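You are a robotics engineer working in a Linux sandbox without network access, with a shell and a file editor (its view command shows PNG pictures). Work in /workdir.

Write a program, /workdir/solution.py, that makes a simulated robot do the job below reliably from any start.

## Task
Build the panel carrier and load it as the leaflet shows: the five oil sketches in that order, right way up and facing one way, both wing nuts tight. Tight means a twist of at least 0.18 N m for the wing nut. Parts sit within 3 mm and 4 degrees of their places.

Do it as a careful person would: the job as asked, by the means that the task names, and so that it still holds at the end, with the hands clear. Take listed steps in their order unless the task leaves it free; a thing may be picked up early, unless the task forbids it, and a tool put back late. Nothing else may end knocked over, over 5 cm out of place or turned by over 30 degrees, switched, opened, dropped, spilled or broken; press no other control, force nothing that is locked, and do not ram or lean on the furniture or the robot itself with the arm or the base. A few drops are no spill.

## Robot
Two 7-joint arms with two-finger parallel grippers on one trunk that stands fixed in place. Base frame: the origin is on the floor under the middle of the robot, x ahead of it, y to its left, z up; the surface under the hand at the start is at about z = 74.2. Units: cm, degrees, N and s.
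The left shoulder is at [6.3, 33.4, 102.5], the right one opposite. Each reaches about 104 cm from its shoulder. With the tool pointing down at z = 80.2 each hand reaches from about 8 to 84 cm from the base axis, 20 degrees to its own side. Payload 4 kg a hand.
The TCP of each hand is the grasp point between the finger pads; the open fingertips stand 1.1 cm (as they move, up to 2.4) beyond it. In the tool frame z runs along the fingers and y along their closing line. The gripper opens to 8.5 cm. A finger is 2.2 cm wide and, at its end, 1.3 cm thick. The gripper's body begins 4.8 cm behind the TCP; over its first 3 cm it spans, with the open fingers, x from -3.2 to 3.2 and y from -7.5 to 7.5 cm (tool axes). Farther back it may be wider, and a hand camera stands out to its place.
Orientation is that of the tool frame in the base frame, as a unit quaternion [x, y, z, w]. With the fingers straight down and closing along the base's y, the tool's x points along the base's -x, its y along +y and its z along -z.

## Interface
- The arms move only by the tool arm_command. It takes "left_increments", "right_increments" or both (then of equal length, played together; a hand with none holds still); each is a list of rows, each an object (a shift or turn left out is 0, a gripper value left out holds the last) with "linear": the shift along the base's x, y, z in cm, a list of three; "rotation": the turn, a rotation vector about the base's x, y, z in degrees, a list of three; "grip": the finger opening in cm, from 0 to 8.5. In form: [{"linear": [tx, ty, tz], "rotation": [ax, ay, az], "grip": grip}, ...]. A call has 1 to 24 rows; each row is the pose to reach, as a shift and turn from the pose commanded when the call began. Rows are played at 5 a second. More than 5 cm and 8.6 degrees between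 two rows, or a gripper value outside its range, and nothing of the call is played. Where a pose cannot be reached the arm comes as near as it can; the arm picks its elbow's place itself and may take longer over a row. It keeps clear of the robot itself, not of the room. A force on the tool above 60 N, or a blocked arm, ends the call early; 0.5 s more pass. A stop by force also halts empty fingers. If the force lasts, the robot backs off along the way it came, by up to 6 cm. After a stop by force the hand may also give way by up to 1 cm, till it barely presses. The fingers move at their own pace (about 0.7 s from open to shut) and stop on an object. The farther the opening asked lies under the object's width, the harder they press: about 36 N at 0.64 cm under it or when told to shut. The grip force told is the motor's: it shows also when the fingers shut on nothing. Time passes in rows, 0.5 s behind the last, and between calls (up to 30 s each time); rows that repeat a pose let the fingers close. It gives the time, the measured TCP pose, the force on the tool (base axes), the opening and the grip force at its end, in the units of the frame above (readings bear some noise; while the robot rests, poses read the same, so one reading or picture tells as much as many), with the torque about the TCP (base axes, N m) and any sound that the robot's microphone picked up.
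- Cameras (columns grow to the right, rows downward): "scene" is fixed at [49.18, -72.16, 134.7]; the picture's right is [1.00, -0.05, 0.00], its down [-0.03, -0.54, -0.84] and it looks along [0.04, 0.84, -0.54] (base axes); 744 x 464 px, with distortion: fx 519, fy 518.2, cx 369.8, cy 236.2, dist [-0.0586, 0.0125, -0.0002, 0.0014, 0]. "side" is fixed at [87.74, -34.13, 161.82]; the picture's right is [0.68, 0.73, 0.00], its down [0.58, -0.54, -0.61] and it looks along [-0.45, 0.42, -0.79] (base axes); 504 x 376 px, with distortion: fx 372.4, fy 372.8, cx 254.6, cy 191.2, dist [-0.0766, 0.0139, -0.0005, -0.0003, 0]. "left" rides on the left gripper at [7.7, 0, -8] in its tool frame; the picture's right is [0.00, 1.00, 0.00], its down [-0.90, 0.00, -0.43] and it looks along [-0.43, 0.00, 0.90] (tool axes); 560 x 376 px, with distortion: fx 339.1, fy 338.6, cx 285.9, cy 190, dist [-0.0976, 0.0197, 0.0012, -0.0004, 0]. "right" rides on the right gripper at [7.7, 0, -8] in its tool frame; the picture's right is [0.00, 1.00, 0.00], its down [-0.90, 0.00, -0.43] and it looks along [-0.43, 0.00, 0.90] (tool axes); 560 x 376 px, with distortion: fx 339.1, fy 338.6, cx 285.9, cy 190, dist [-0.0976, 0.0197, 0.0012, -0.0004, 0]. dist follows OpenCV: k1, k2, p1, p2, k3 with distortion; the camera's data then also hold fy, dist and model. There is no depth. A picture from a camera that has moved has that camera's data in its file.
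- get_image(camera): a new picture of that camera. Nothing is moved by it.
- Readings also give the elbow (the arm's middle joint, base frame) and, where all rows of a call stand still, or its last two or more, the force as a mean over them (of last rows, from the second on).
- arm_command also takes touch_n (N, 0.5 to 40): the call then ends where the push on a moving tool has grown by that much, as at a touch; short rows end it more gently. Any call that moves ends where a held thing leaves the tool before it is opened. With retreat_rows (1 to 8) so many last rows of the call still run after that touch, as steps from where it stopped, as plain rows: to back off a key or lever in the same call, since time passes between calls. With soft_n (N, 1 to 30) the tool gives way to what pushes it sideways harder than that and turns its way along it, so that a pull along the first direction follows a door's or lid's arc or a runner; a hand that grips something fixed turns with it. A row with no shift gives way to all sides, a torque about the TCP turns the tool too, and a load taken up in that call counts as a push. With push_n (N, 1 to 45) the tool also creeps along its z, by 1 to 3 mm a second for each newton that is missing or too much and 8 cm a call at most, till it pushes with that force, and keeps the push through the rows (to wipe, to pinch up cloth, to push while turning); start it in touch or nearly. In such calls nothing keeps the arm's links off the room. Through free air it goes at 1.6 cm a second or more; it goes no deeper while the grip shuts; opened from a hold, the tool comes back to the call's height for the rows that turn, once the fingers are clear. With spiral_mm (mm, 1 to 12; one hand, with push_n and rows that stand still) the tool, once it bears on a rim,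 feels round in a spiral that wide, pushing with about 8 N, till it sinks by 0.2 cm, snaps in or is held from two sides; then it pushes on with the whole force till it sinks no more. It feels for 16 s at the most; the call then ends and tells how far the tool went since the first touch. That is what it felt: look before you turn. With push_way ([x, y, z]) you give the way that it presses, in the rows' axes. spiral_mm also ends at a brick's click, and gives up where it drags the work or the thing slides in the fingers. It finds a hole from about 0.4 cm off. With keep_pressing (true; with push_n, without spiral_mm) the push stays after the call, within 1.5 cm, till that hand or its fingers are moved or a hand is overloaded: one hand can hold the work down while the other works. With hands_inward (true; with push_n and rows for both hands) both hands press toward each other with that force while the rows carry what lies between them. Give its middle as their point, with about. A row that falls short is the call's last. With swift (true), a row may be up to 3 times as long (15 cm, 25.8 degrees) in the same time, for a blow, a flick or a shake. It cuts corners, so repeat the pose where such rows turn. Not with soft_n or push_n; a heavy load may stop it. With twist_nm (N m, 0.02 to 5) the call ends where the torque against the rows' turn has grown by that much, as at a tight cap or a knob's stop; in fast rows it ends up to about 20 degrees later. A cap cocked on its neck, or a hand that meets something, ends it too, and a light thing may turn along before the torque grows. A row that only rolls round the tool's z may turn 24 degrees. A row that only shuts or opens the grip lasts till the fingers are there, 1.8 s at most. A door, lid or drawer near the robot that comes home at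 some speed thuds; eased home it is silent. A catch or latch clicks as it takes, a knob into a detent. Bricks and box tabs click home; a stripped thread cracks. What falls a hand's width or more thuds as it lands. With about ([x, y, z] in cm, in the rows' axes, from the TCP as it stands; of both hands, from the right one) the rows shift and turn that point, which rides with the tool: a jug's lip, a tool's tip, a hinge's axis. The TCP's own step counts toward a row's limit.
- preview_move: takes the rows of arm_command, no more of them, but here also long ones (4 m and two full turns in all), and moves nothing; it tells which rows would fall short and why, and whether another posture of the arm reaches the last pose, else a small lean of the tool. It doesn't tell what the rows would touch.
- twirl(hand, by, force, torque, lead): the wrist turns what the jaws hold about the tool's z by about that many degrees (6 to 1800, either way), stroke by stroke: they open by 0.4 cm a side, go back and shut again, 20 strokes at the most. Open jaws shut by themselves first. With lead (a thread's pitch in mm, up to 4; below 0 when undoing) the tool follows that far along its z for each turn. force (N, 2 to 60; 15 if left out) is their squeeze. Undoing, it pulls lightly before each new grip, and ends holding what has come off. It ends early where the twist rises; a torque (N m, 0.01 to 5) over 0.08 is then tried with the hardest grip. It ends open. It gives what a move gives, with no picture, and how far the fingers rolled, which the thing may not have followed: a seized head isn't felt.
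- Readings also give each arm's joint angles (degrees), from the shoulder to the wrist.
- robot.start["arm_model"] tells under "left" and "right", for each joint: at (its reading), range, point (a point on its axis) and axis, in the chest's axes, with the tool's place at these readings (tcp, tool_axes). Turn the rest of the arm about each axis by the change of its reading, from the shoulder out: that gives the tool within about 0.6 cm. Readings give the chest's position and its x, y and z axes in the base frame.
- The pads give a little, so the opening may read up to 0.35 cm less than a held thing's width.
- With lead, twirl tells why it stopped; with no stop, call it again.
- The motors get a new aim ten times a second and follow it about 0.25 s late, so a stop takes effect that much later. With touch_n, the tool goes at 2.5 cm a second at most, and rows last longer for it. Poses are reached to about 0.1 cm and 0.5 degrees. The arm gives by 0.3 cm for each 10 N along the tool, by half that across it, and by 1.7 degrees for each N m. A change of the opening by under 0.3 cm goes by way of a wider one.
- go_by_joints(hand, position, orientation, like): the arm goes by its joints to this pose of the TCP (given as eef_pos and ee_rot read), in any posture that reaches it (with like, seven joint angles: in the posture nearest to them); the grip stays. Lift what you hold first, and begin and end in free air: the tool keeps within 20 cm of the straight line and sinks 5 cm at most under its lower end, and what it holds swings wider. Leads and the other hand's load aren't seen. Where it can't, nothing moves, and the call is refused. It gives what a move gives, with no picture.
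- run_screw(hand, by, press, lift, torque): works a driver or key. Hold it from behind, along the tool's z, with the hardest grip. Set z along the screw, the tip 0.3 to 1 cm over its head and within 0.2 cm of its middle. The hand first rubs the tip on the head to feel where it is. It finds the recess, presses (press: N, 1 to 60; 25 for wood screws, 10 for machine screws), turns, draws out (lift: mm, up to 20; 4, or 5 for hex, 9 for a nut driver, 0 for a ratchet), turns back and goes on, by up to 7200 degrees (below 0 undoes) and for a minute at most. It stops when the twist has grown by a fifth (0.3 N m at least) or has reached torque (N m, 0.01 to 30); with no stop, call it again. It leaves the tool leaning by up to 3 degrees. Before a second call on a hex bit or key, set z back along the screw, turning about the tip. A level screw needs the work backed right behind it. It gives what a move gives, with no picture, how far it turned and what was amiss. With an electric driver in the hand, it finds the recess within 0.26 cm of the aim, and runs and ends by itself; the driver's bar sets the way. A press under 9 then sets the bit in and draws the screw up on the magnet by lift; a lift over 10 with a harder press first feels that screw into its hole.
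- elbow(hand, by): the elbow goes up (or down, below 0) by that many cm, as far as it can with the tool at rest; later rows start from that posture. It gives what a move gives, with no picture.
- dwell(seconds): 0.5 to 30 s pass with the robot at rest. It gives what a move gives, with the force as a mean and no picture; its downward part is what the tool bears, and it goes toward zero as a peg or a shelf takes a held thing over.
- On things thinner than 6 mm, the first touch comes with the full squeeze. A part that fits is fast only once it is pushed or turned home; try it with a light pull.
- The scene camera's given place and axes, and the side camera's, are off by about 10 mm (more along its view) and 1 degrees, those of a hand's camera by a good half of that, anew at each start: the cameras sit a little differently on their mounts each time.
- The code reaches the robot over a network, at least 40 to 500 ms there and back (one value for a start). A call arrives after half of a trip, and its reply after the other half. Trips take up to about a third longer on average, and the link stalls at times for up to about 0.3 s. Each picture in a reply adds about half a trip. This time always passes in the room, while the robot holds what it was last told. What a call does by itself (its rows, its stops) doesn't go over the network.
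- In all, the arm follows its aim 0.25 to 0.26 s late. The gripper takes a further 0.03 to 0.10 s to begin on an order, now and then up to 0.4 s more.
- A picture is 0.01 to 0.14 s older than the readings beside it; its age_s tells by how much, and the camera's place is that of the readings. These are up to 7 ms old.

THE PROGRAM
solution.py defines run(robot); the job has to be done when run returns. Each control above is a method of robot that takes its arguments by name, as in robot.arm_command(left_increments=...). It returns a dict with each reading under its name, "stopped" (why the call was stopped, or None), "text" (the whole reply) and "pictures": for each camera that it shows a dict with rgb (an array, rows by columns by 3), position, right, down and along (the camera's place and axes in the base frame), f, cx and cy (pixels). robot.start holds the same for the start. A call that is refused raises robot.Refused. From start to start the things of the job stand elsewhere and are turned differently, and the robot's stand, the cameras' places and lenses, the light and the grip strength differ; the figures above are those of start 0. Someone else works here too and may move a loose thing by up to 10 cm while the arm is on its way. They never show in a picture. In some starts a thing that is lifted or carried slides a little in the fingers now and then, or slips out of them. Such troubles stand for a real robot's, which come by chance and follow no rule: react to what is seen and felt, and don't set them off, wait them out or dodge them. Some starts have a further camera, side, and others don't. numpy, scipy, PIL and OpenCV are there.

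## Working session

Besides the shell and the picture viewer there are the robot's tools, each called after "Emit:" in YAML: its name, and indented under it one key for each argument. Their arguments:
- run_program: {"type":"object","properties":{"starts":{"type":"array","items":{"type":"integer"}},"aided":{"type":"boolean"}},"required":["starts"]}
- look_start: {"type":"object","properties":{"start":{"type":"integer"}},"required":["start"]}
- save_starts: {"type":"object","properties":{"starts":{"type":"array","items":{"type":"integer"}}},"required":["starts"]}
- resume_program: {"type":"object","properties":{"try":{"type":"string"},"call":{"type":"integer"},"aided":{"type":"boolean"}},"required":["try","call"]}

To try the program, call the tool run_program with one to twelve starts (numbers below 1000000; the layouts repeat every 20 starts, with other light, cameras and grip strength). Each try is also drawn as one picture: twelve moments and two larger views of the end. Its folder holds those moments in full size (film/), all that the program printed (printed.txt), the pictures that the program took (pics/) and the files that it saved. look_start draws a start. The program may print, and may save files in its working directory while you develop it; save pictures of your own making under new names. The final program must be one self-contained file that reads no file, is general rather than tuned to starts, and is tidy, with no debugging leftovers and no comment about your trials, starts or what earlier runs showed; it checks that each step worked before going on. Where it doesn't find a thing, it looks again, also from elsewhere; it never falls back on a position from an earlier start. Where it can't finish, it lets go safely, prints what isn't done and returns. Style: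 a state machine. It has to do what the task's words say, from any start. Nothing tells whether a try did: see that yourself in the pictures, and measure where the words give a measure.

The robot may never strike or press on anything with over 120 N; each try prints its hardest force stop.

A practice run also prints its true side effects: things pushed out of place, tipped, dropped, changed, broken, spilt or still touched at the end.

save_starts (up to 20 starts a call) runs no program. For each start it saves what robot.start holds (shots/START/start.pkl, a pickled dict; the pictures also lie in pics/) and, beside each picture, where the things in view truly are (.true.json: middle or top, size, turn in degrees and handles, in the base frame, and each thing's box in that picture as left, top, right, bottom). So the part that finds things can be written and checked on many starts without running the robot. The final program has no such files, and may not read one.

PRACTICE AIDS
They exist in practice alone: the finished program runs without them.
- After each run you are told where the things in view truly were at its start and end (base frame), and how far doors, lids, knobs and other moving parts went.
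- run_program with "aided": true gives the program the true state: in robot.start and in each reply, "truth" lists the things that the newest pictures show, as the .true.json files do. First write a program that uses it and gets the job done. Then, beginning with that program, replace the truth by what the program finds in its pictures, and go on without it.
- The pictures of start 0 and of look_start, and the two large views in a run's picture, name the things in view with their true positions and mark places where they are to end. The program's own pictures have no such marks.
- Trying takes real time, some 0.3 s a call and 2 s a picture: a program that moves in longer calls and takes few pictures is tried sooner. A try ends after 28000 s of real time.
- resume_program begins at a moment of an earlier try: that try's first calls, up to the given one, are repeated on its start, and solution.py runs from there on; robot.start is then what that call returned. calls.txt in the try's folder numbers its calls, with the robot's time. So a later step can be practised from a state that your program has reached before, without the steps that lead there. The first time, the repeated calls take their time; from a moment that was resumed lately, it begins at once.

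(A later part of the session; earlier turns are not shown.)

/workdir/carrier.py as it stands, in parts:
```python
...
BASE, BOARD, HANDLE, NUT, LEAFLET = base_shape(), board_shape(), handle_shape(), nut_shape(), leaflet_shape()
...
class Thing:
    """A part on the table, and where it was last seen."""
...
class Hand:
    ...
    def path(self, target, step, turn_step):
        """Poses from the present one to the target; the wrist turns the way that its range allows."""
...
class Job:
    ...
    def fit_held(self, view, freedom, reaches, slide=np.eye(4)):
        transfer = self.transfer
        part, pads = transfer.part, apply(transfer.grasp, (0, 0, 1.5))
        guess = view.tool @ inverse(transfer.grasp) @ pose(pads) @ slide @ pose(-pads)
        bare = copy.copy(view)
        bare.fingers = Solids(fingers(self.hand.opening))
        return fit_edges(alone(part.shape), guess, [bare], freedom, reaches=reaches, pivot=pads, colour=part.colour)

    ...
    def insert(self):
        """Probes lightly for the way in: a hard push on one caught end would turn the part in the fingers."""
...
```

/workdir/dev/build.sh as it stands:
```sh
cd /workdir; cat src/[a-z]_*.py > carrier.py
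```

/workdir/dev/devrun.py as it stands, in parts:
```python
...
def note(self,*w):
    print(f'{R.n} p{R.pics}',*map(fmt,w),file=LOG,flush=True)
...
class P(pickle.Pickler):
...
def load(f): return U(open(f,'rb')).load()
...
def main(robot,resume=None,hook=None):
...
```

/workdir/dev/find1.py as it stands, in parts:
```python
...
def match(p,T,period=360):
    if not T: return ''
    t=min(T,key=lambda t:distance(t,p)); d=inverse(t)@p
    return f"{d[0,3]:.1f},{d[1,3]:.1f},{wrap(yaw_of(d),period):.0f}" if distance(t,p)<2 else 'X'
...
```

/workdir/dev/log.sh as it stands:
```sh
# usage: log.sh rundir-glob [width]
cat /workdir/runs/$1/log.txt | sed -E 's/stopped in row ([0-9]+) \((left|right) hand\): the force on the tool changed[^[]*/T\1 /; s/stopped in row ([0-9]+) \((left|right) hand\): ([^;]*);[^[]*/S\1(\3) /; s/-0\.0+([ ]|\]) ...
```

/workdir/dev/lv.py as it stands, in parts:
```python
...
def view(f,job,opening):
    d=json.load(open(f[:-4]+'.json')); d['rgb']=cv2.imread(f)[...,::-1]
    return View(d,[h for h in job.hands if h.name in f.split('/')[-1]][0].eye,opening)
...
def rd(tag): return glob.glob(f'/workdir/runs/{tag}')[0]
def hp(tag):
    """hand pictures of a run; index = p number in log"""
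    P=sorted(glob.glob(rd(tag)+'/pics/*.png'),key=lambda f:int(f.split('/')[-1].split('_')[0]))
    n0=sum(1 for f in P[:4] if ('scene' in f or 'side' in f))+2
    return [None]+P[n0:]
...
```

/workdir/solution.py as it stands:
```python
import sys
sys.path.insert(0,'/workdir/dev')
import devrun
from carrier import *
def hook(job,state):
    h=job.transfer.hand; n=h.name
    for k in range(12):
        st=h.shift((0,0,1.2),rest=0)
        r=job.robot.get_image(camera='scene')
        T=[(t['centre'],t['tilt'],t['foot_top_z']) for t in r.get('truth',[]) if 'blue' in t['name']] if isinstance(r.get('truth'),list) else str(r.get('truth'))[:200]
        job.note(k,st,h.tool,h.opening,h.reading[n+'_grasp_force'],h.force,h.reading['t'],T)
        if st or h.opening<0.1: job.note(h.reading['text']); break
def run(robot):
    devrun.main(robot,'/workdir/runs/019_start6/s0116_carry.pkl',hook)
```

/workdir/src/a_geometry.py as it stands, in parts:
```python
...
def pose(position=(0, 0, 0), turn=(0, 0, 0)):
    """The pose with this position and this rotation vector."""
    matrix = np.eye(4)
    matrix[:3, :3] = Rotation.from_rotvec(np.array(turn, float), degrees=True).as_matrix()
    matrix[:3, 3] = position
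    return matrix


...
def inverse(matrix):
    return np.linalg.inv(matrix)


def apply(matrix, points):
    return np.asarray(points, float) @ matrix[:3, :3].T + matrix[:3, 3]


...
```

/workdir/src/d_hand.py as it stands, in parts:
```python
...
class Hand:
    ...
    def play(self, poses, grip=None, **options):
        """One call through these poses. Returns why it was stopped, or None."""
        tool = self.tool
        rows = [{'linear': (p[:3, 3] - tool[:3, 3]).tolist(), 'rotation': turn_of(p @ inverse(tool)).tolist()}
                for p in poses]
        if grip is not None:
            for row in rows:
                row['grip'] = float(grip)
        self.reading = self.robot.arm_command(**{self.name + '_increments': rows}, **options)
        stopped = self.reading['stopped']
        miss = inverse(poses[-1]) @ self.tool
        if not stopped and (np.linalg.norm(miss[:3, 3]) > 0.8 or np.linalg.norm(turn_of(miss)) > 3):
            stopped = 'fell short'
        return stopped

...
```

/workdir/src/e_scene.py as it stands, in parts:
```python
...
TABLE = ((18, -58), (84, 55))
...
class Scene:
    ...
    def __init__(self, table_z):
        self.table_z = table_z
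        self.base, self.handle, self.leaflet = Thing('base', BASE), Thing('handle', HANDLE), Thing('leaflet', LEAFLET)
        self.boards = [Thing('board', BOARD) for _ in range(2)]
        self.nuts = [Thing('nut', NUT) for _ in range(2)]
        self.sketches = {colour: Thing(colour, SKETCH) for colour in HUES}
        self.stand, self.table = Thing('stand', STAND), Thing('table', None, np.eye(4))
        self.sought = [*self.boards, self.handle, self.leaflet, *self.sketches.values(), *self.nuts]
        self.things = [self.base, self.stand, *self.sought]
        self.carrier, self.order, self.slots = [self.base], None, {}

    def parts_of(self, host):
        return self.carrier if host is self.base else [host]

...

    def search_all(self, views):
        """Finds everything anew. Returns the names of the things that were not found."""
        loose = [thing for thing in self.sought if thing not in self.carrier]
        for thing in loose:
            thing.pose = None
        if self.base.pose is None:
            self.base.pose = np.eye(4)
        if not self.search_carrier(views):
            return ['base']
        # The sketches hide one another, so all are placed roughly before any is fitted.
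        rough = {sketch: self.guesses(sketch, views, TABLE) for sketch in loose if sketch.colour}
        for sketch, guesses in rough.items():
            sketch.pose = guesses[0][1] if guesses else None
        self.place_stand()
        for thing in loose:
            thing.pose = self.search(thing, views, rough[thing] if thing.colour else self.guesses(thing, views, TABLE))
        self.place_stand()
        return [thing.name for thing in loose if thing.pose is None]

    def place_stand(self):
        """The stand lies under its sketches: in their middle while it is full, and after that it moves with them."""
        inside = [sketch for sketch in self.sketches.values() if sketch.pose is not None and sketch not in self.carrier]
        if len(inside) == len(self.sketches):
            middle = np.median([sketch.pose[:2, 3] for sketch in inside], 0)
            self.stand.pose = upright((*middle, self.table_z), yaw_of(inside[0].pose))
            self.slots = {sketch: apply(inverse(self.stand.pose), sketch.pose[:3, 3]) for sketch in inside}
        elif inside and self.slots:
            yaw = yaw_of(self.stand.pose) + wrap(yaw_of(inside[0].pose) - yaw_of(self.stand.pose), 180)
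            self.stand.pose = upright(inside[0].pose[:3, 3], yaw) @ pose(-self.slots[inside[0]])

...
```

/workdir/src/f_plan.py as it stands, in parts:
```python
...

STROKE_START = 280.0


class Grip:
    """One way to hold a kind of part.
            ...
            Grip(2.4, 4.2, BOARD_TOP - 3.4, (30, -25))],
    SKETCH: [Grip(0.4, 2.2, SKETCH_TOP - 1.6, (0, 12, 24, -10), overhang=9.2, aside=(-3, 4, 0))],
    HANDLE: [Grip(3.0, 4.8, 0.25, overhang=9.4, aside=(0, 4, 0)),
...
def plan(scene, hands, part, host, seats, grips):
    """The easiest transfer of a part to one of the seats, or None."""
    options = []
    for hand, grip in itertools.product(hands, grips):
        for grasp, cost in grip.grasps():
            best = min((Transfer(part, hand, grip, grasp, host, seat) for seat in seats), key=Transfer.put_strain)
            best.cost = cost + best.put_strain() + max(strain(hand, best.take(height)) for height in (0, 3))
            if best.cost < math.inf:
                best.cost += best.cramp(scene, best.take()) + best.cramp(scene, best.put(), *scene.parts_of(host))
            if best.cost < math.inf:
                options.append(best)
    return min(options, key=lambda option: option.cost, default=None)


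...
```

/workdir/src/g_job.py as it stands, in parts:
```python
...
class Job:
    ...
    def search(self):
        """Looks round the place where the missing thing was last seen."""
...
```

```bash
cd /workdir; cat > dev/final.sh <<'E'
cd /workdir; cat src/[a-z]_*.py | grep -v 'self\.note(' > solution.py; python -m py_compile solution.py && wc -l solution.py
E
cat > dev/usedev.sh <<'E'
cd /workdir; sh dev/build.sh; printf "import sys\nsys.path.insert(0,'/workdir/dev')\nimport devrun\ndef run(robot):\n    devrun.main(robot)\n" > solution.py
E
ls runs/019_start5 | head -30; ls runs/019_start5/film; nproc; free -g | head -2; cat runs/019_start5/log.txt | grep '==' | head -120 | awk '{print $1,$2,$4,$5,$6}' | tr '\n' ';'
```

```text
calls.txt
film
film.png
log.txt
pics
printed.txt
s0000_survey.pkl
s0030_choose.pkl
s0030_pick.pkl
s0039_carry.pkl
s0045_insert.pkl
s0050_seat.pkl
s0051_release.pkl
s0053_check.pkl
s0054_choose.pkl
s0054_pick.pkl
s0066_carry.pkl
s0072_insert.pkl
s0076_seat.pkl
s0081_release.pkl
s0083_check.pkl
s0084_choose.pkl
s0084_pick.pkl
s0094_carry.pkl
s0101_insert.pkl
s0103_seat.pkl
s0105_release.pkl
s0107_check.pkl
s0108_choose.pkl
s0108_pick.pkl
00_0s.png
01_40s.png
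02_110s.png
03_169s.png
04_240s.png
05_332s.png
06_412s.png
07_567s.png
08_777s.png
09_965s.png
10_1142s.png
11_1271s.png
2
               total        used        free      shared  buff/cache   available
Mem:               3           0           3           0           0           3
0 p0 survey t=0 real=0;30 p14 choose t=54 real=196;30 p14 pick t=54 real=201;39 p17 carry t=99 real=230;45 p19 insert t=107 real=243;50 p19 seat t=124 real=264;51 p19 release t=128 real=268;53 p19 check t=131 real=270;54 p20 choose t=131 real=272;54 p20 pick t=131 real=272;66 p23 carry t=156 real=295;72 p25 insert t=162 real=308;76 p25 seat t=169 real=317;81 p25 release t=183 real=343;83 p25 check t=187 real=346;84 p26 choose t=187 real=348;84 p26 pick t=187 real=350;94 p29 carry t=202 real=368;101 p31 insert t=211 real=384;103 p31 seat t=216 real=390;105 p31 release t=222 real=402;107 p31 check t=225 real=405;108 p32 choose t=225 real=407;108 p32 pick t=225 real=408;118 p35 carry t=240 real=428;124 p37 insert t=248 real=442;130 p37 seat t=257 real=454;132 p37 release t=263 real=466;134 p37 check t=266 real=470;135 p38 choose t=266 real=472;135 p38 pick t=266 real=473;145 p41 carry t=280 real=492;152 p43 insert t=289 real=509;187 p43 recover t=332 real=574;188 p43 carry t=333 real=576;194 p45 insert t=339 real=588;198 p45 seat t=345 real=596;211 p45 recover t=359 real=623;212 p45 carry t=360 real=625;218 p47 insert t=366 real=637;220 p47 seat t=370 real=644;224 p47 release t=379 real=663;226 p47 check t=382 real=666;227 p48 choose t=382 real=668;227 p48 pick t=382 real=669;237 p51 carry t=396 real=688;244 p53 insert t=406 real=705;248 p53 seat t=412 real=715;262 p53 recover t=431 real=748;263 p53 carry t=432 real=751;269 p55 insert t=438 real=764;305 p55 recover t=477 real=829;306 p55 carry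 t=478 real=830;312 p57 insert t=484 real=842;315 p57 seat t=489 real=850;329 p57 recover t=508 real=886;330 p57 carry t=509 real=889;336 p59 insert t=515 real=901;338 p59 seat t=520 real=908;352 p59 recover t=539 real=943;353 p59 carry t=540 real=947;359 p61 insert t=546 real=959;361 p61 seat t=551 real=966;374 p61 recover t=568 real=1001;375 p61 carry t=570 real=1004;381 p63 insert t=576 real=1016;416 p63 recover t=620 real=1087;417 p63 carry t=621 real=1089;423 p65 insert t=627 real=1100;426 p65 seat t=632 real=1108;440 p65 recover t=650 real=1140;441 p65 carry t=652 real=1144;446 p67 insert t=657 real=1153;450 p67 seat t=664 real=1163;456 p67 release t=674 real=1186;458 p67 check t=677 real=1189;459 p68 choose t=677 real=1190;459 p68 pick t=677 real=1191;469 p71 carry t=691 real=1207;475 p73 insert t=699 real=1222;478 p73 seat t=704 real=1228;480 p73 release t=711 real=1238;482 p73 check t=714 real=1243;483 p74 choose t=714 real=1244;483 p74 pick t=714 real=1245;496 p77 carry t=740 real=1273;502 p79 insert t=747 real=1287;509 p79 seat t=758 real=1302;510 p79 release t=760 real=1304;512 p79 check t=764 real=1308;513 p80 choose t=764 real=1310;513 p80 pick t=764 real=1311;523 p83 carry t=781 real=1332;530 p85 start_nut t=792 real=1351;538 p85 straddle t=813 real=1413;542 p86 recover t=820 real=1422;544 p86 search t=823 real=1424;552 p90 choose t=834 real=1469;552 p90 straddle t=834 real=1469;559 p91 stroke t=874 real=1508;565 p91 stroke t=884 real=1524;571 p91 stroke t=894 real=1540;577 p91 stroke t=906 real=1557;578 p91 straddle t=909 real=1564;585 p92 stroke t=921 real=1575;591 p92 stroke t=931 real=1591;597 p92 straddle t=942 real=1606;603 p93 stroke t=948 real=1613;609 p93 stroke t=960 real=1630;610 p93 straddle t=965 real=1641;617 p94 stroke t=978 real=1655;623 p94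 stroke t=990 real=1673;629 p94 stroke t=1002 real=1691;635 p94 stroke t=1016 real=1706;645 p94 choose t=1028 real=1723;645 p94 pick t=1028 real=1724;657 p97 carry t=1051 real=1745;664 p99 start_nut t=1060 real=1760;672 p99 straddle t=1090 real=1822;679 p100 stroke t=1103 real=1834;
```

View /workdir/start0/pics/000_scene.png

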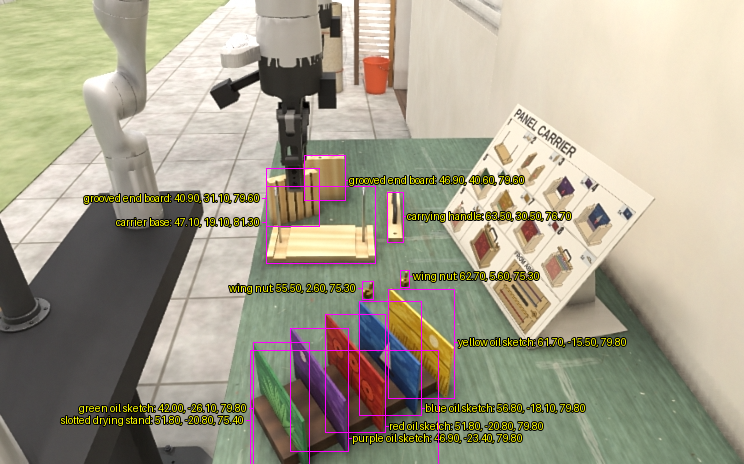

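```bash
cd /workdir; cat > dev/slide1.py <<'E'
from lv import *
import re
for s in (1,2,3,4,5,6):
    tag=f'019_start{s}'; L=open(rd(tag)+'/log.txt').read().split('\n'); P=hp(tag)
    last=None
    for l in L:
        m=re.match(r'(\d+) p(\d+) == carry',l)
        if not m: continue
        call,p=int(m[1]),int(m[2]); job=load(f'{rd(tag)}/s{call:04d}_carry.pkl')[0]; t=job.transfer
        if last is not None and t.part.name==last[0] and np.allclose(t.seat,last[1]): continue
        last=(t.part.name,t.seat)
        out=[]
        for k in (0,1,2):
            if p+k>=len(P): break
            v=view(P[p+k],job,t.grip.width)
            still=job.fit_held(v,(0.01,0.005,0.005,0.01,0.03,0.01),(3,2))
            f=job.fit_held(v,(0.2,0.02,0.1,0.03,0.1 if t.part.shape is NUT else 1,0.05),(8,6,4,3,2))
            d=t.grasp@inverse(v.tool)@f.pose
            c=t.part.shape.corners; mv=np.abs(apply(d,c)-c).max()
            out.append(f'{still.support:.2f}/{still.cross_support:.2f} {f.cross_support:.2f} d={mv:.2f}')
        print(s,call,f'{t.part.name:7s}',' | '.join(out))
E
cd dev; time python slide1.py
```

```text
1 39 board   0.80/0.82 0.82 d=0.01 | 0.87/0.90 0.90 d=0.01 | 0.71/0.60 0.60 d=0.02
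1 66 board   0.73/0.79 0.79 d=0.01 | 0.88/0.80 0.80 d=0.02 | 0.82/0.89 0.89 d=0.02
1 94 purple  0.90/0.61 0.62 d=0.02 | 0.88/0.52 0.53 d=0.03 | 0.88/0.49 0.49 d=0.03
1 119 blue    0.92/0.64 0.64 d=0.01 | 0.92/0.70 0.69 d=0.03 | 0.88/0.53 0.71 d=0.04
1 144 green   0.83/0.45 0.45 d=0.03 | 0.84/0.54 0.58 d=0.04 | 0.72/0.32 0.47 d=0.08
1 169 yellow  0.87/0.76 0.77 d=0.02 | 0.67/0.09 0.65 d=0.04 | 0.86/0.56 0.53 d=0.02
1 194 red     0.85/0.55 0.55 d=0.04 | 0.91/0.62 0.62 d=0.02 | 0.91/0.65 0.65 d=0.03
1 227 handle  0.46/0.24 0.24 d=0.05 | 0.37/0.19 0.18 d=0.17 | 0.42/0.26 0.20 d=0.15
1 256 nut     0.73/0.42 0.52 d=0.14 | 0.61/0.36 0.43 d=0.20 | 0.61/0.38 0.33 d=0.19
1 378 nut     0.47/0.38 0.40 d=0.03 | 0.58/0.44 0.42 d=0.00 | 0.47/0.31 0.40 d=0.04
2 40 board   0.71/0.67 0.67 d=0.02 | 0.49/0.14 0.78 d=0.68 | 0.41/0.10 0.20 d=0.06
2 63 board   0.35/0.04 0.12 d=0.23 | 0.14/0.04 0.26 d=0.44 | 0.10/0.06 0.09 d=0.44
3 39 board   0.65/0.81 0.81 d=0.02 | 0.65/0.61 0.61 d=0.02 | 0.62/0.52 0.51 d=0.04
3 66 board   0.95/0.92 0.92 d=0.01 | 0.91/0.82 0.82 d=0.00 | 0.89/0.79 0.79 d=0.02
3 90 purple  0.91/0.69 0.68 d=0.00 | 0.72/0.54 0.42 d=0.01 | 0.58/0.19 0.47 d=0.03
3 113 blue    0.93/0.68 0.69 d=0.03 | 0.85/0.48 0.59 d=0.04 | 0.87/0.52 0.55 d=0.03
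3 137 green   0.80/0.40 0.38 d=0.03 | 0.71/0.47 0.45 d=0.09 | 0.76/0.32 0.32 d=0.04
3 160 yellow  0.92/0.80 0.81 d=0.03 | 0.99/0.95 0.96 d=0.03 | 0.94/0.88 0.88 d=0.05
3 185 red     0.90/0.63 0.62 d=0.03 | 0.90/0.58 0.59 d=0.04 | 0.92/0.66 0.67 d=0.06
3 212 handle  0.46/0.30 0.30 d=0.05 | 0.40/0.23 0.25 d=0.11 | 0.44/0.37 0.37 d=0.03
3 251 nut     0.70/0.42 0.49 d=0.21 | 0.65/0.42 0.47 d=0.18 | 0.50/0.22 0.34 d=0.18
3 386 nut     0.59/0.34 0.36 d=0.15 | 0.55/0.27 0.44 d=0.15 | 0.38/0.21 0.35 d=0.18
4 39 board   0.92/0.92 0.92 d=0.01 | 0.73/0.58 0.63 d=0.01 | 0.74/0.60 0.66 d=0.01
4 66 board   0.80/0.82 0.82 d=0.01 | 0.76/0.85 0.84 d=0.02 | 0.84/0.86 0.85 d=0.02
4 92 purple  0.76/0.54 0.55 d=0.15 | 0.65/0.61 0.68 d=0.09 | 0.74/0.70 0.63 d=0.12
4 117 blue    0.95/0.73 0.73 d=0.03 | 0.75/0.82 0.84 d=0.10 | 0.84/0.78 0.80 d=0.12
4 147 green   0.81/0.45 0.47 d=0.10 | 0.61/0.61 0.66 d=0.11 | 0.72/0.49 0.70 d=0.28
4 171 yellow  0.79/0.72 0.73 d=0.07 | 0.97/0.97 0.97 d=0.10 | 0.99/1.00 0.99 d=0.07
4 195 red     0.94/0.72 0.72 d=0.02 | 0.88/0.88 0.89 d=0.09 | 0.91/0.83 0.85 d=0.09
4 222 handle  0.47/0.15 0.18 d=0.04 | 0.43/0.19 0.15 d=0.02 | 0.41/0.15 0.21 d=0.11
4 249 nut     0.68/0.37 0.37 d=0.05 | 0.58/0.22 0.44 d=0.08 | 0.55/0.26 0.43 d=0.06
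4 365 nut     0.63/0.40 0.50 d=0.11 | 0.72/0.53 0.53 d=0.02 | 0.64/0.42 0.47 d=0.02
5 39 board   0.90/0.91 0.91 d=0.01 | 0.93/0.91 0.91 d=0.01 | 0.95/0.96 0.96 d=0.01
5 66 board   0.84/0.78 0.78 d=0.01 | 0.87/0.84 0.84 d=0.01 | 0.85/0.76 0.76 d=0.02
5 94 purple  0.85/0.60 0.58 d=0.08 | 0.80/0.56 0.56 d=0.11 | 0.61/0.50 0.50 d=0.15
5 118 blue    0.90/0.62 0.61 d=0.05 | 0.83/0.37 0.53 d=0.16 | 0.75/0.53 0.54 d=0.15
5 145 green   0.76/0.40 0.39 d=0.13 | 0.40/0.01 0.09 d=0.47 | 0.49/0.02 0.12 d=0.58
5 237 yellow  0.90/0.82 0.73 d=0.03 | 0.64/0.00 0.61 d=0.51 | 0.57/0.00 0.59 d=0.57
5 469 red     0.86/0.59 0.59 d=0.05 | 0.88/0.53 0.53 d=0.12 | 0.85/0.53 0.53 d=0.17
5 496 handle  0.49/0.32 0.32 d=0.10 | 0.38/0.18 0.18 d=0.10 | 0.43/0.31 0.31 d=0.12
5 523 nut     0.67/0.38 0.38 d=0.01 | 0.57/0.38 0.38 d=0.00 | 0.55/0.23 0.28 d=0.03
5 657 nut     0.50/0.27 0.25 d=0.07 | 0.60/0.34 0.34 d=0.02 | 0.36/0.22 0.24 d=0.07
6 39 board   0.65/0.76 0.76 d=0.01 | 0.69/0.97 0.97 d=0.04 | 0.74/0.91 0.91 d=0.02
6 66 board   0.69/0.78 0.78 d=0.00 | 0.78/0.97 0.97 d=0.01 | 0.84/0.94 0.94 d=0.02
6 91 purple  0.72/0.42 0.42 d=0.05 | 0.52/0.43 0.38 d=0.03 | 0.66/0.41 0.40 d=0.11
6 116 blue    0.87/0.52 0.52 d=0.02 | 0.00/0.00 0.00 d=0.00 | 0.02/0.00 0.00 d=0.06
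real	0m14.504s
user	0m12.797s
sys	0m1.737s
```

```bash
cd /workdir; for s in 1 3 4 5; do grep -E ' check [a-z]' runs/019_start$s/log.txt | grep -v == | sed -E 's/-0\.0+([ ]|\])/0\1/g; s/ 0\.0+([ ]|\])/ 0\1/g' | cut -d' ' -f4-; done; for s in 1 3 4 5; do grep -E ' carrier ' runs/019_start$s/log.txt | awk '{printf "%s ",$(NF-1)}'; echo; done;  for s in 1 3 4 5; do grep -E ' loose ' runs/019_start$s/log.txt | awk '{printf "%s:%s/%s ",substr($4,1,2),$(NF-1),$NF}'; echo; done
```

```text
board [-0.22 0.09 0.12 | 0.5 0.9 0.5] 0.78 0.98
board [-0.08 -0.02 0 | -0.1 0.4 -0.1] 0.78 1.00
purple [0.05 0 -0.07 | 0 0 -0.5] 0.85 0.12
blue [0.06 -0.03 -0.06 | 0 0 -0.2] 0.92 0.66
green [0.00 0 -0.08 | 0 0 -0.3] 0.98 0.00
yellow [0.00 -0.12 -0.01 | 0 0 -0.3] 0.92 0.55
red [0.01 -0.03 -0.06 | 0 0 -0.5] 0.95 0.66
handle [-0.04 0.01 -0.04 | 0 -0.1 0.1] 0.76 0.25
board [-0.30 -0.03 0.29 | 0 1.1 0.2] 0.66 0.82
board [-0.01 0.01 0.02 | 0.1 0.1 0.2] 0.90 1.00
purple [0 -0.02 -0.08 | 0 0.0 0.1] 1.00 0.00
blue [-0.06 0 -0.06 | 0 0.0 0.1] 0.95 0.84
green [0 -0.02 -0.07 | 0 0.0 0] 0.99 0.00
yellow [0.07 0.02 0.03 | 0 0 -0.1] 0.98 1.00
red [0 -0.03 -0.05 | 0 0.0 0.1] 1.00 0.00
handle [-0.03 -0.01 0.03 | -0.2 -0.7 0] 0.78 0.48
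board [-0.02 0.03 0.05 | 0.2 0.2 0.2] 0.78 0.98
board [0.05 0.03 0.03 | 0.2 -0.3 -0.3] 0.84 0.98
purple [0.00 0.05 -0.06 | 0 0 -0.2] 1.00 0.00
blue [0.00 0.03 -0.05 | 0 0 -0.3] 1.00 0.00
green [0.08 0.08 -0.12 | 0 0 0] 0.91 0.60
yellow [0.00 0.06 0.08 | 0.4 0 0.0] 0.94 0.00
red [-0.06 -0.03 -0.07 | 0 0 -0.3] 0.99 1.00
handle [-0.09 0 -0.02 | 0 -0.7 -0.1] 0.79 0.53
board [0.01 0.02 0.09 | 0.1 0 0.4] 0.82 0.93
board [-0.05 -0.01 0 | -0.1 0.2 0.3] 0.80 0.96
purple [0.14 -0.10 -0.20 | 0 0 -0.1] 0.91 0.82
blue [0.11 -0.01 -0.06 | 0 0 0.2] 0.85 0.74
green [0.04 -0.05 -0.24 | 0 -0.1 -0.1] 0.83 0.09
yellow [-0.03 -0.08 0 | 0 0 -0.2] 0.96 0.80
red [0.03 -0.03 -0.19 | 0 -0.1 0.2] 0.97 0.76
handle [-0.08 0.02 0.05 | 0.1 -0.6 0.1] 0.75 0.40
0.85 0.82 0.75 0.79 0.80 0.79 0.90 0.88 0.83 0.87 0.87 0.85 0.89 0.85 0.81 0.77 0.78 0.65 0.71 0.72 0.72 0.70 0.72 0.72 0.77 0.74 0.68 0.56 0.63 0.63 0.67 0.62 0.46 0.45 0.47 
0.79 0.82 0.73 0.89 0.88 0.87 0.93 0.91 0.86 0.83 0.83 0.87 0.83 0.82 0.82 0.81 0.81 0.79 0.81 0.80 0.80 0.77 0.66 0.74 0.76 0.74 0.66 0.54 0.67 0.76 0.66 0.49 0.45 0.47 
0.72 0.78 0.77 0.87 0.87 0.79 0.87 0.86 0.68 0.83 0.80 0.75 0.81 0.75 0.70 0.78 0.77 0.70 0.83 0.80 0.58 0.78 0.80 0.71 0.71 0.71 0.64 0.59 0.61 0.63 0.55 0.65 0.61 0.60 
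0.85 0.79 0.76 0.91 0.89 0.73 0.88 0.88 0.76 0.84 0.84 0.83 0.81 0.78 0.86 0.79 0.88 0.82 0.65 0.76 0.73 0.84 0.75 0.81 0.75 0.81 0.76 0.83 0.78 0.81 0.77 0.83 0.73 0.83 0.77 0.69 0.76 0.74 0.66 0.81 0.69 0.76 0.68 0.62 0.24 it 0.47 0.45 0.57 0.50 0.67 0.64 0.56 0.44 0.56 0.46 
bo:0.83/0.87 bo:0.85/0.87 bo:0.84/0.87 bo:0.85/0.88 bo:0.84/0.89 bo:0.85/0.89 pu:0.66/0.59 pu:0.92/0.83 pu:0.79/0.65 bl:0.95/0.73 bl:0.95/0.67 bl:0.91/0.68 gr:0.79/0.52 gr:0.84/0.38 gr:0.76/0.45 ye:0.92/0.99 ye:0.89/0.89 ye:0.90/0.90 re:0.89/0.75 re:0.93/0.70 re:0.89/0.75 ha:0.85/0.69 ha:0.77/0.34 ha:0.80/0.54 nu:0.81/0.66 nu:0.73/0.55 nu:0.71/0.45 nu:0.45/0.51 nu:0.59/0.47 nu:0.66/0.63 
bo:0.96/0.97 bo:0.93/0.91 bo:0.95/0.94 bo:0.87/0.88 bo:0.87/0.89 bo:0.87/0.89 pu:0.85/0.81 pu:0.92/0.54 pu:0.85/0.57 bl:0.96/0.83 bl:0.96/0.74 bl:0.95/0.77 gr:0.83/0.53 gr:0.83/0.37 gr:0.82/0.43 ye:0.81/0.75 ye:0.97/0.99 ye:0.87/0.85 re:0.85/0.65 re:0.90/0.55 re:0.87/0.56 ha:0.84/0.67 ha:0.70/0.37 ha:0.79/0.56 nu:0.84/0.76 nu:0.00/0.01 nu:0.84/0.77 nu:0.68/0.40 nu:0.75/0.56 nu:0.86/0.70 nu:0.65/0.41 nu:0.74/0.55 nu:0.82/0.76 nu:0.68/0.48 nu:0.75/0.60 
bo:0.96/0.98 bo:0.95/0.93 bo:0.96/0.96 bo:0.85/0.86 bo:0.86/0.88 bo:0.86/0.88 pu:0.89/0.82 pu:0.93/0.74 pu:0.90/0.80 bl:0.99/0.91 bl:0.85/0.72 bl:0.94/0.85 gr:0.82/0.57 gr:0.75/0.43 gr:0.78/0.52 ye:0.90/0.88 ye:0.97/0.98 ye:0.96/0.95 re:0.95/0.91 re:0.91/0.77 re:0.96/0.88 ha:0.84/0.67 ha:0.71/0.39 ha:0.79/0.58 nu:0.86/0.71 nu:0.72/0.49 nu:0.76/0.54 nu:0.82/0.68 nu:0.66/0.50 nu:0.72/0.63 
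bo:0.96/1.00 bo:0.95/0.96 bo:0.95/0.98 bo:0.86/0.90 bo:0.91/0.94 bo:0.87/0.89 pu:0.88/0.78 pu:0.90/0.77 pu:0.86/0.81 bl:0.90/0.71 bl:0.92/0.62 bl:0.86/0.52 gr:0.77/0.54 gr:0.80/0.34 gr:0.66/0.50 ye:0.70/0.53 ye:0.88/0.86 ye:0.77/0.57 re:0.85/0.35 re:0.81/0.69 re:0.81/0.58 ha:0.84/0.67 ha:0.62/0.14 ha:0.74/0.48 nu:0.80/0.69 nu:0.70/0.50 nu:0.71/0.52 nu:0.71/0.69 nu:0.62/0.56 nu:0.67/0.63 
```

```bash
cd /workdir; sh dev/log.sh 019_start4 170 | sed -n '/start_nut/,$p' | head -64
```

```text
256 p67 == start_nut t=484 real=756
257 p67 align [-0.07 0.01 0 | 0.2 -0.1 -0.3] None
258 p67 align [0.12 0.01 0.02 | -0.3 0.1 -0.3] None
259 p67 align [-0.01 -0.04 0 | -0.3 0.1 0.3] None
260 p67 lower T5 [-0.06 -0.04 0.75 | -0.2 0 0.2] [ 0.3  1.  -2.3] [ 0.04 -0.05  0.01]
261 p67 spiral None [-0.06 -0.04 0.70 | -0.2 0 -0.7] [-0.28  0.02  4.76]
262 p67 turned None [-0.21 0.06 0.60 | -8.6 0 -179.3] [-4.2  2.3  3.7] [0.03 0.15 0.03]
263 p67 pull T4 [-0.20 0.03 0.60 | -8.8 -0.1 -179.3] [ 0.2 -1.1 -0.7]
264 p67 == straddle t=515 real=832
268 p68 carrier [-0.05 0.06 -0.04 | 0 0 0.3] 0.64 0.59
271 p68 == stroke t=528 real=844
272 p68 stroke 0 None [0.14 -0.10 3.88 | 32.6 176.9 -0.1] [-1.2 -1.7  1. ] [-0.04  0.05  0.06] 1.19
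277 p68 == stroke t=538 real=858
278 p68 stroke 1 None [0.17 -0.02 3.83 | 32.4 176.5 0.6] [0.  1.5 0.4] [0.05 0.01 0.03] 1.21
283 p68 == stroke t=550 real=874
284 p68 stroke 2 None [-0.04 -0.03 3.76 | -32.9 -176.4 -0.5] [1.4 1.8 1.1] [ 0.02 -0.05 -0.01] 1.16
289 p68 == stroke t=563 real=891
290 p68 stroke 3 None [0.15 -0.08 3.91 | 33.1 176.6 -0.4] [0. 0. 1.] [0.   0.03 0.  ] 1.20
290 p68 == straddle t=566 real=898
294 p69 carrier [0.07 0 0 | 0 0 -0.1] 0.59 0.59
297 p69 == stroke t=579 real=910
298 p69 stroke 4 None [-0.15 -0.10 3.78 | 32.7 176.6 0.3] [0.4 1.1 1. ] [ 0.04 -0.02 -0.01] 1.23
303 p69 == stroke t=590 real=925
304 p69 stroke 5 None [0.11 -0.12 3.89 | -33.0 -176.8 0.1] [ 0.2 -1.   0.5] [-0.07  0.02  0.  ] 1.24
309 p69 == stroke t=601 real=940
310 p69 stroke 6 None [-0.10 -0.05 3.79 | -32.9 -176.7 0.7] [0.  1.4 0.7] [ 0.02 -0.01 -0.03] 1.17
315 p69 == stroke t=613 real=959
316 p69 stroke 7 None [0.06 -0.11 3.84 | -32.9 -176.4 0.1] [2.5 1.7 0. ] [ 0.05 -0.04  0.  ] 1.24
316 p69 == straddle t=618 real=971
320 p70 carrier [-0.02 0.01 -0.01 | 0 0.0 -0.1] 0.61 0.58
323 p70 == stroke t=631 real=983
324 p70 stroke 8 None [0.01 -0.04 3.84 | 32.9 176.8 -0.3] [1.5 1.1 1. ] [-0.02 -0.02  0.05] 1.20
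329 p70 == stroke t=644 real=1005
330 p70 stroke 9 None [0.13 -0.08 3.92 | 32.3 176.6 -0.5] [ 0.1 -0.1 -0.2] [-0.01 -0.02  0.  ] 1.20
335 p70 == stroke t=658 real=1027
336 p70 stroke 10 None [-0.05 -0.07 3.88 | -32.7 -176.4 1.0] [ 0.8  0.1 -0.9] [0.05 0.   0.06] 1.33
341 p70 == stroke t=671 real=1050
342 p70 stroke 11 S5(the torque grew by the amount asked) [0.08 -0.05 3.79 | 172.7 -50.5 -0.4] [-1.1 -0.5  0.2] [ 0.01 -0.04  0.04] 1.20
343 p70 step 242.80 [0.09 0.41 0.03] [0.01 0.02 0.1 ] 1.33
344 p70 step 238.74 [ 2.12  1.39 -0.26] [ 0.05 -0.03  0.14] 1.44
345 p70 step 234.79 [0.82 0.61 0.05] [ 0.02 -0.05  0.13] 1.47
346 p70 step 231.31 [-1.16  1.99 -0.17] [0.01 0.08 0.2 ] 1.51
347 p70 step 227.11 [ 0.15  1.34 -1.86] [0.03 0.02 0.23] 1.58
348 p70 step 223.02 [ 0.99  1.1  -1.88] [0.02 0.   0.26] 1.58
349 p70 step 219.19 [ 1.06  2.42 -0.23] [ 0.02 -0.01  0.25] 1.65
350 p70 step 215.19 [ 0.92  2.06 -0.29] [ 0.01 -0.04  0.28] 1.68
351 p70 step 213.62 [0.18 0.39 0.06] [-0.02 -0.04  0.29] 1.71
353 p70 == choose t=688 real=1083
353 p70 transfer nut left [58.26 16.50 74.28 | 0 0 121.6] [-8.62 0 13.16 | 0 0.0 70.0] [0 0 3.73 | 0 180.0 0] 10.27
353 p70 == pick t=688 real=1084
358 p71 loose nut [0.03 0.01 -0.01 | 0 0 -0.1] 0.82 0.68
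360 p72 loose nut [0.07 0.04 0 | 0 0 0.2] 0.66 0.50
360 p72 loose nut [-0.04 -0.02 0.01 | 0 0 0.2] 0.72 0.63
363 p72 gripped 0.41 18.10 [0.00 -0.05 -0.02 | -0.3 0 -0.1]
365 p73 held [-0.03 -0.01 -0.01 | 0 0 0] 0.62 0.40
365 p73 == carry t=712 real=1110
368 p74 still 0.72 0.53 wide [0.02 0 0.02 | 0 -2.7 0] 0.75 0.75
368 p74 carrier [0.04 -0.04 0.05 | 0 0 -0.1] 0.63 0.56
371 p75 still 0.64 0.42 wide [0.03 0 0.01 | 0 -2.5 0] 0.75 0.67
371 p75 SLID
371 p75 carrier [0 0.01 0.01 | 0 0 0.1] 0.55 0.55
371 p75 == start_nut t=723 real=1131
372 p75 align [0.01 0.18 0.02 | 0.1 0 0] None
373 p75 align [0.01 0.03 -0.03 | 0.2 -0.1 0] None
```

```bash
cd /workdir; cp -r src dev/src_v1; python - <<'E'
import re
def sub(f,a,b):
    s=open(f).read(); assert s.count(a)==1,(f,a,s.count(a)); open(f,'w').write(s.replace(a,b))
H='src/d_hand.py'; S='src/e_scene.py'; P='src/f_plan.py'; J='src/g_job.py'
sub(H,"row['grip'] = float(grip)","row['grip'] = min(float(grip), 8.5)")
sub(P,"STROKE_START = 280.0\n","STROKE_START, LIFT = 280.0, 8.0\n")
sub(P,"for height in (0, 3))\n","for height in (0, LIFT))\n")
sub(P,"Grip(0.4, 2.2, SKETCH_TOP - 1.6,","Grip(0.4, 2.2, SKETCH_TOP - 2.0,")
s=open(S).read()
a=s.index("    def search_all(self"); b=s.index("    def place_stand")
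s=s[:a]+'''    def search_loose(self, things, views, region=TABLE):
        """Finds some loose things anew. Returns those that were not found; they keep their last pose."""
        last = {thing: thing.pose for thing in things}
        # The sketches hide one another, so all are placed roughly before any is fitted.
        for thing in things:
            thing.pose = None
        rough = {sketch: self.guesses(sketch, views, region) for sketch in things if sketch.colour}
        for sketch, guesses in rough.items():
            sketch.pose = guesses[0][1] if guesses else None
        self.place_stand()
        for thing in things:
            thing.pose = self.search(thing, views, rough[thing] if thing.colour else self.guesses(thing, views, region))
        self.place_stand()
        unseen = [thing for thing in things if thing.pose is None]
        for thing in unseen:
            thing.pose = last[thing]
        return unseen

'''+s[b:]
s=s.replace('''    def parts_of(self, host):''','''    def loose(self):
        return [thing for thing in self.sought if thing not in self.carrier]

    def parts_of(self, host):''')
s=s.replace("self.base, self.handle, self.leaflet = Thing('base', BASE), Thing('handle', HANDLE), Thing('leaflet', LEAFLET)",
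"self.base, self.handle = Thing('base', BASE, np.eye(4)), Thing('handle', HANDLE)\n        self.leaflet = Thing('leaflet', LEAFLET)")
open(S,'w').write(s)
E
cat dev/plan1.py; cat dev/find4.py
```

```text
from find1 import *
import pickle
ORDER=('purple','blue','green','yellow','red')
class R: pass
def mk(i):
    r=R(); r.start=pickle.load(open(f'/workdir/shots/{i}/start.pkl','rb')); hands=[Hand(r,n) for n in('right','left')]
    sc=Scene(74.2); sc.order=ORDER; sc.base.pose=tr(i,'carrier base')[0]; sc.handle.pose=tr(i,'carrying handle')[0]
    for t,p in zip(sc.boards+sc.nuts,tr(i,'grooved end board')+tr(i,'wing nut')): t.pose=p
    for c in ORDER: sc.sketches[c].pose=tr(i,c+' oil sketch')[0]
    sc.place_stand()
    L=tr(i,'leaflet')
    sc.leaflet.pose=L[0]@pose((0,-9.5,0)) if L else upright((sc.base.pose[0,3]+28,0,74.2),-90)
    if sc.base.pose[:3,1]@sc.sketches['red'].pose[:3,1]<0: sc.base.pose=sc.base.pose@HALF_TURN
    return sc,hands
def go(sc,hands):
    out=[]
    while parts:=next_parts(sc):
        t=plan_fitting(sc,hands,parts) or plan_relay(sc,hands,parts[0])
        if t is None: out.append(parts[0].name.upper()+' NONE'); break
        room=sc.room(t.grip.hand_shape,t.take(),t.part)
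        out.append(('' if t.fitting else f'RELAY{GRIPS[t.part.shape].index(t.grip)} {distance(t.seat,t.part.pose):.0f}cm ')+f"{t.part.name[:2]}{t.hand.name[0].upper()} {t.cost:.0f}"+(f" p{180-tilt_of(t.grasp):.0f}" if tilt_of(t.grasp)<179 else '')+(f" r{room:.1f}" if room<1.5 else ''))
        t.part.pose=t.host.pose@t.seat
        if t.fitting: sc.carrier.append(t.part)
    return out
if __name__=='__main__':
  for i in (list(map(int,sys.argv[1:])) or range(20)):
    t=time.time(); print(i,' | '.join(go(*mk(i))),round(time.time()-t),flush=True)
from find1 import *
N={'base':'carrier base','board':'grooved end board','handle':'carrying handle','nut':'wing nut','leaflet':'leaflet'}
for i in map(int,sys.argv[1:]):
    S=pickle.load(open(f'/workdir/dev/sv{i}.pkl','rb')); V=S['left']+S['right']
    sc=Scene(74.2); t0=time.time(); out=[]
    un=sc.search_all(V); t1=time.time()-t0
    for t in sc.things:
        if t is sc.stand: continue
        if t.pose is None: out.append(t.name+' NONE'); continue
        f=sc.fit_loose(t,t.pose,best_views(V,t.shape,t.pose)); p=t.pose@pose((0,9.3*(t.name=='leaflet'),0))
        out.append(f"{t.name[:3]} {f.support:.2f} {match(p,tr(i,N.get(t.name,t.name+' oil sketch')),180 if t.name in('base','handle','nut') else 360)}")
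    print(i,round(t1),' | '.join(out),flush=True)
```

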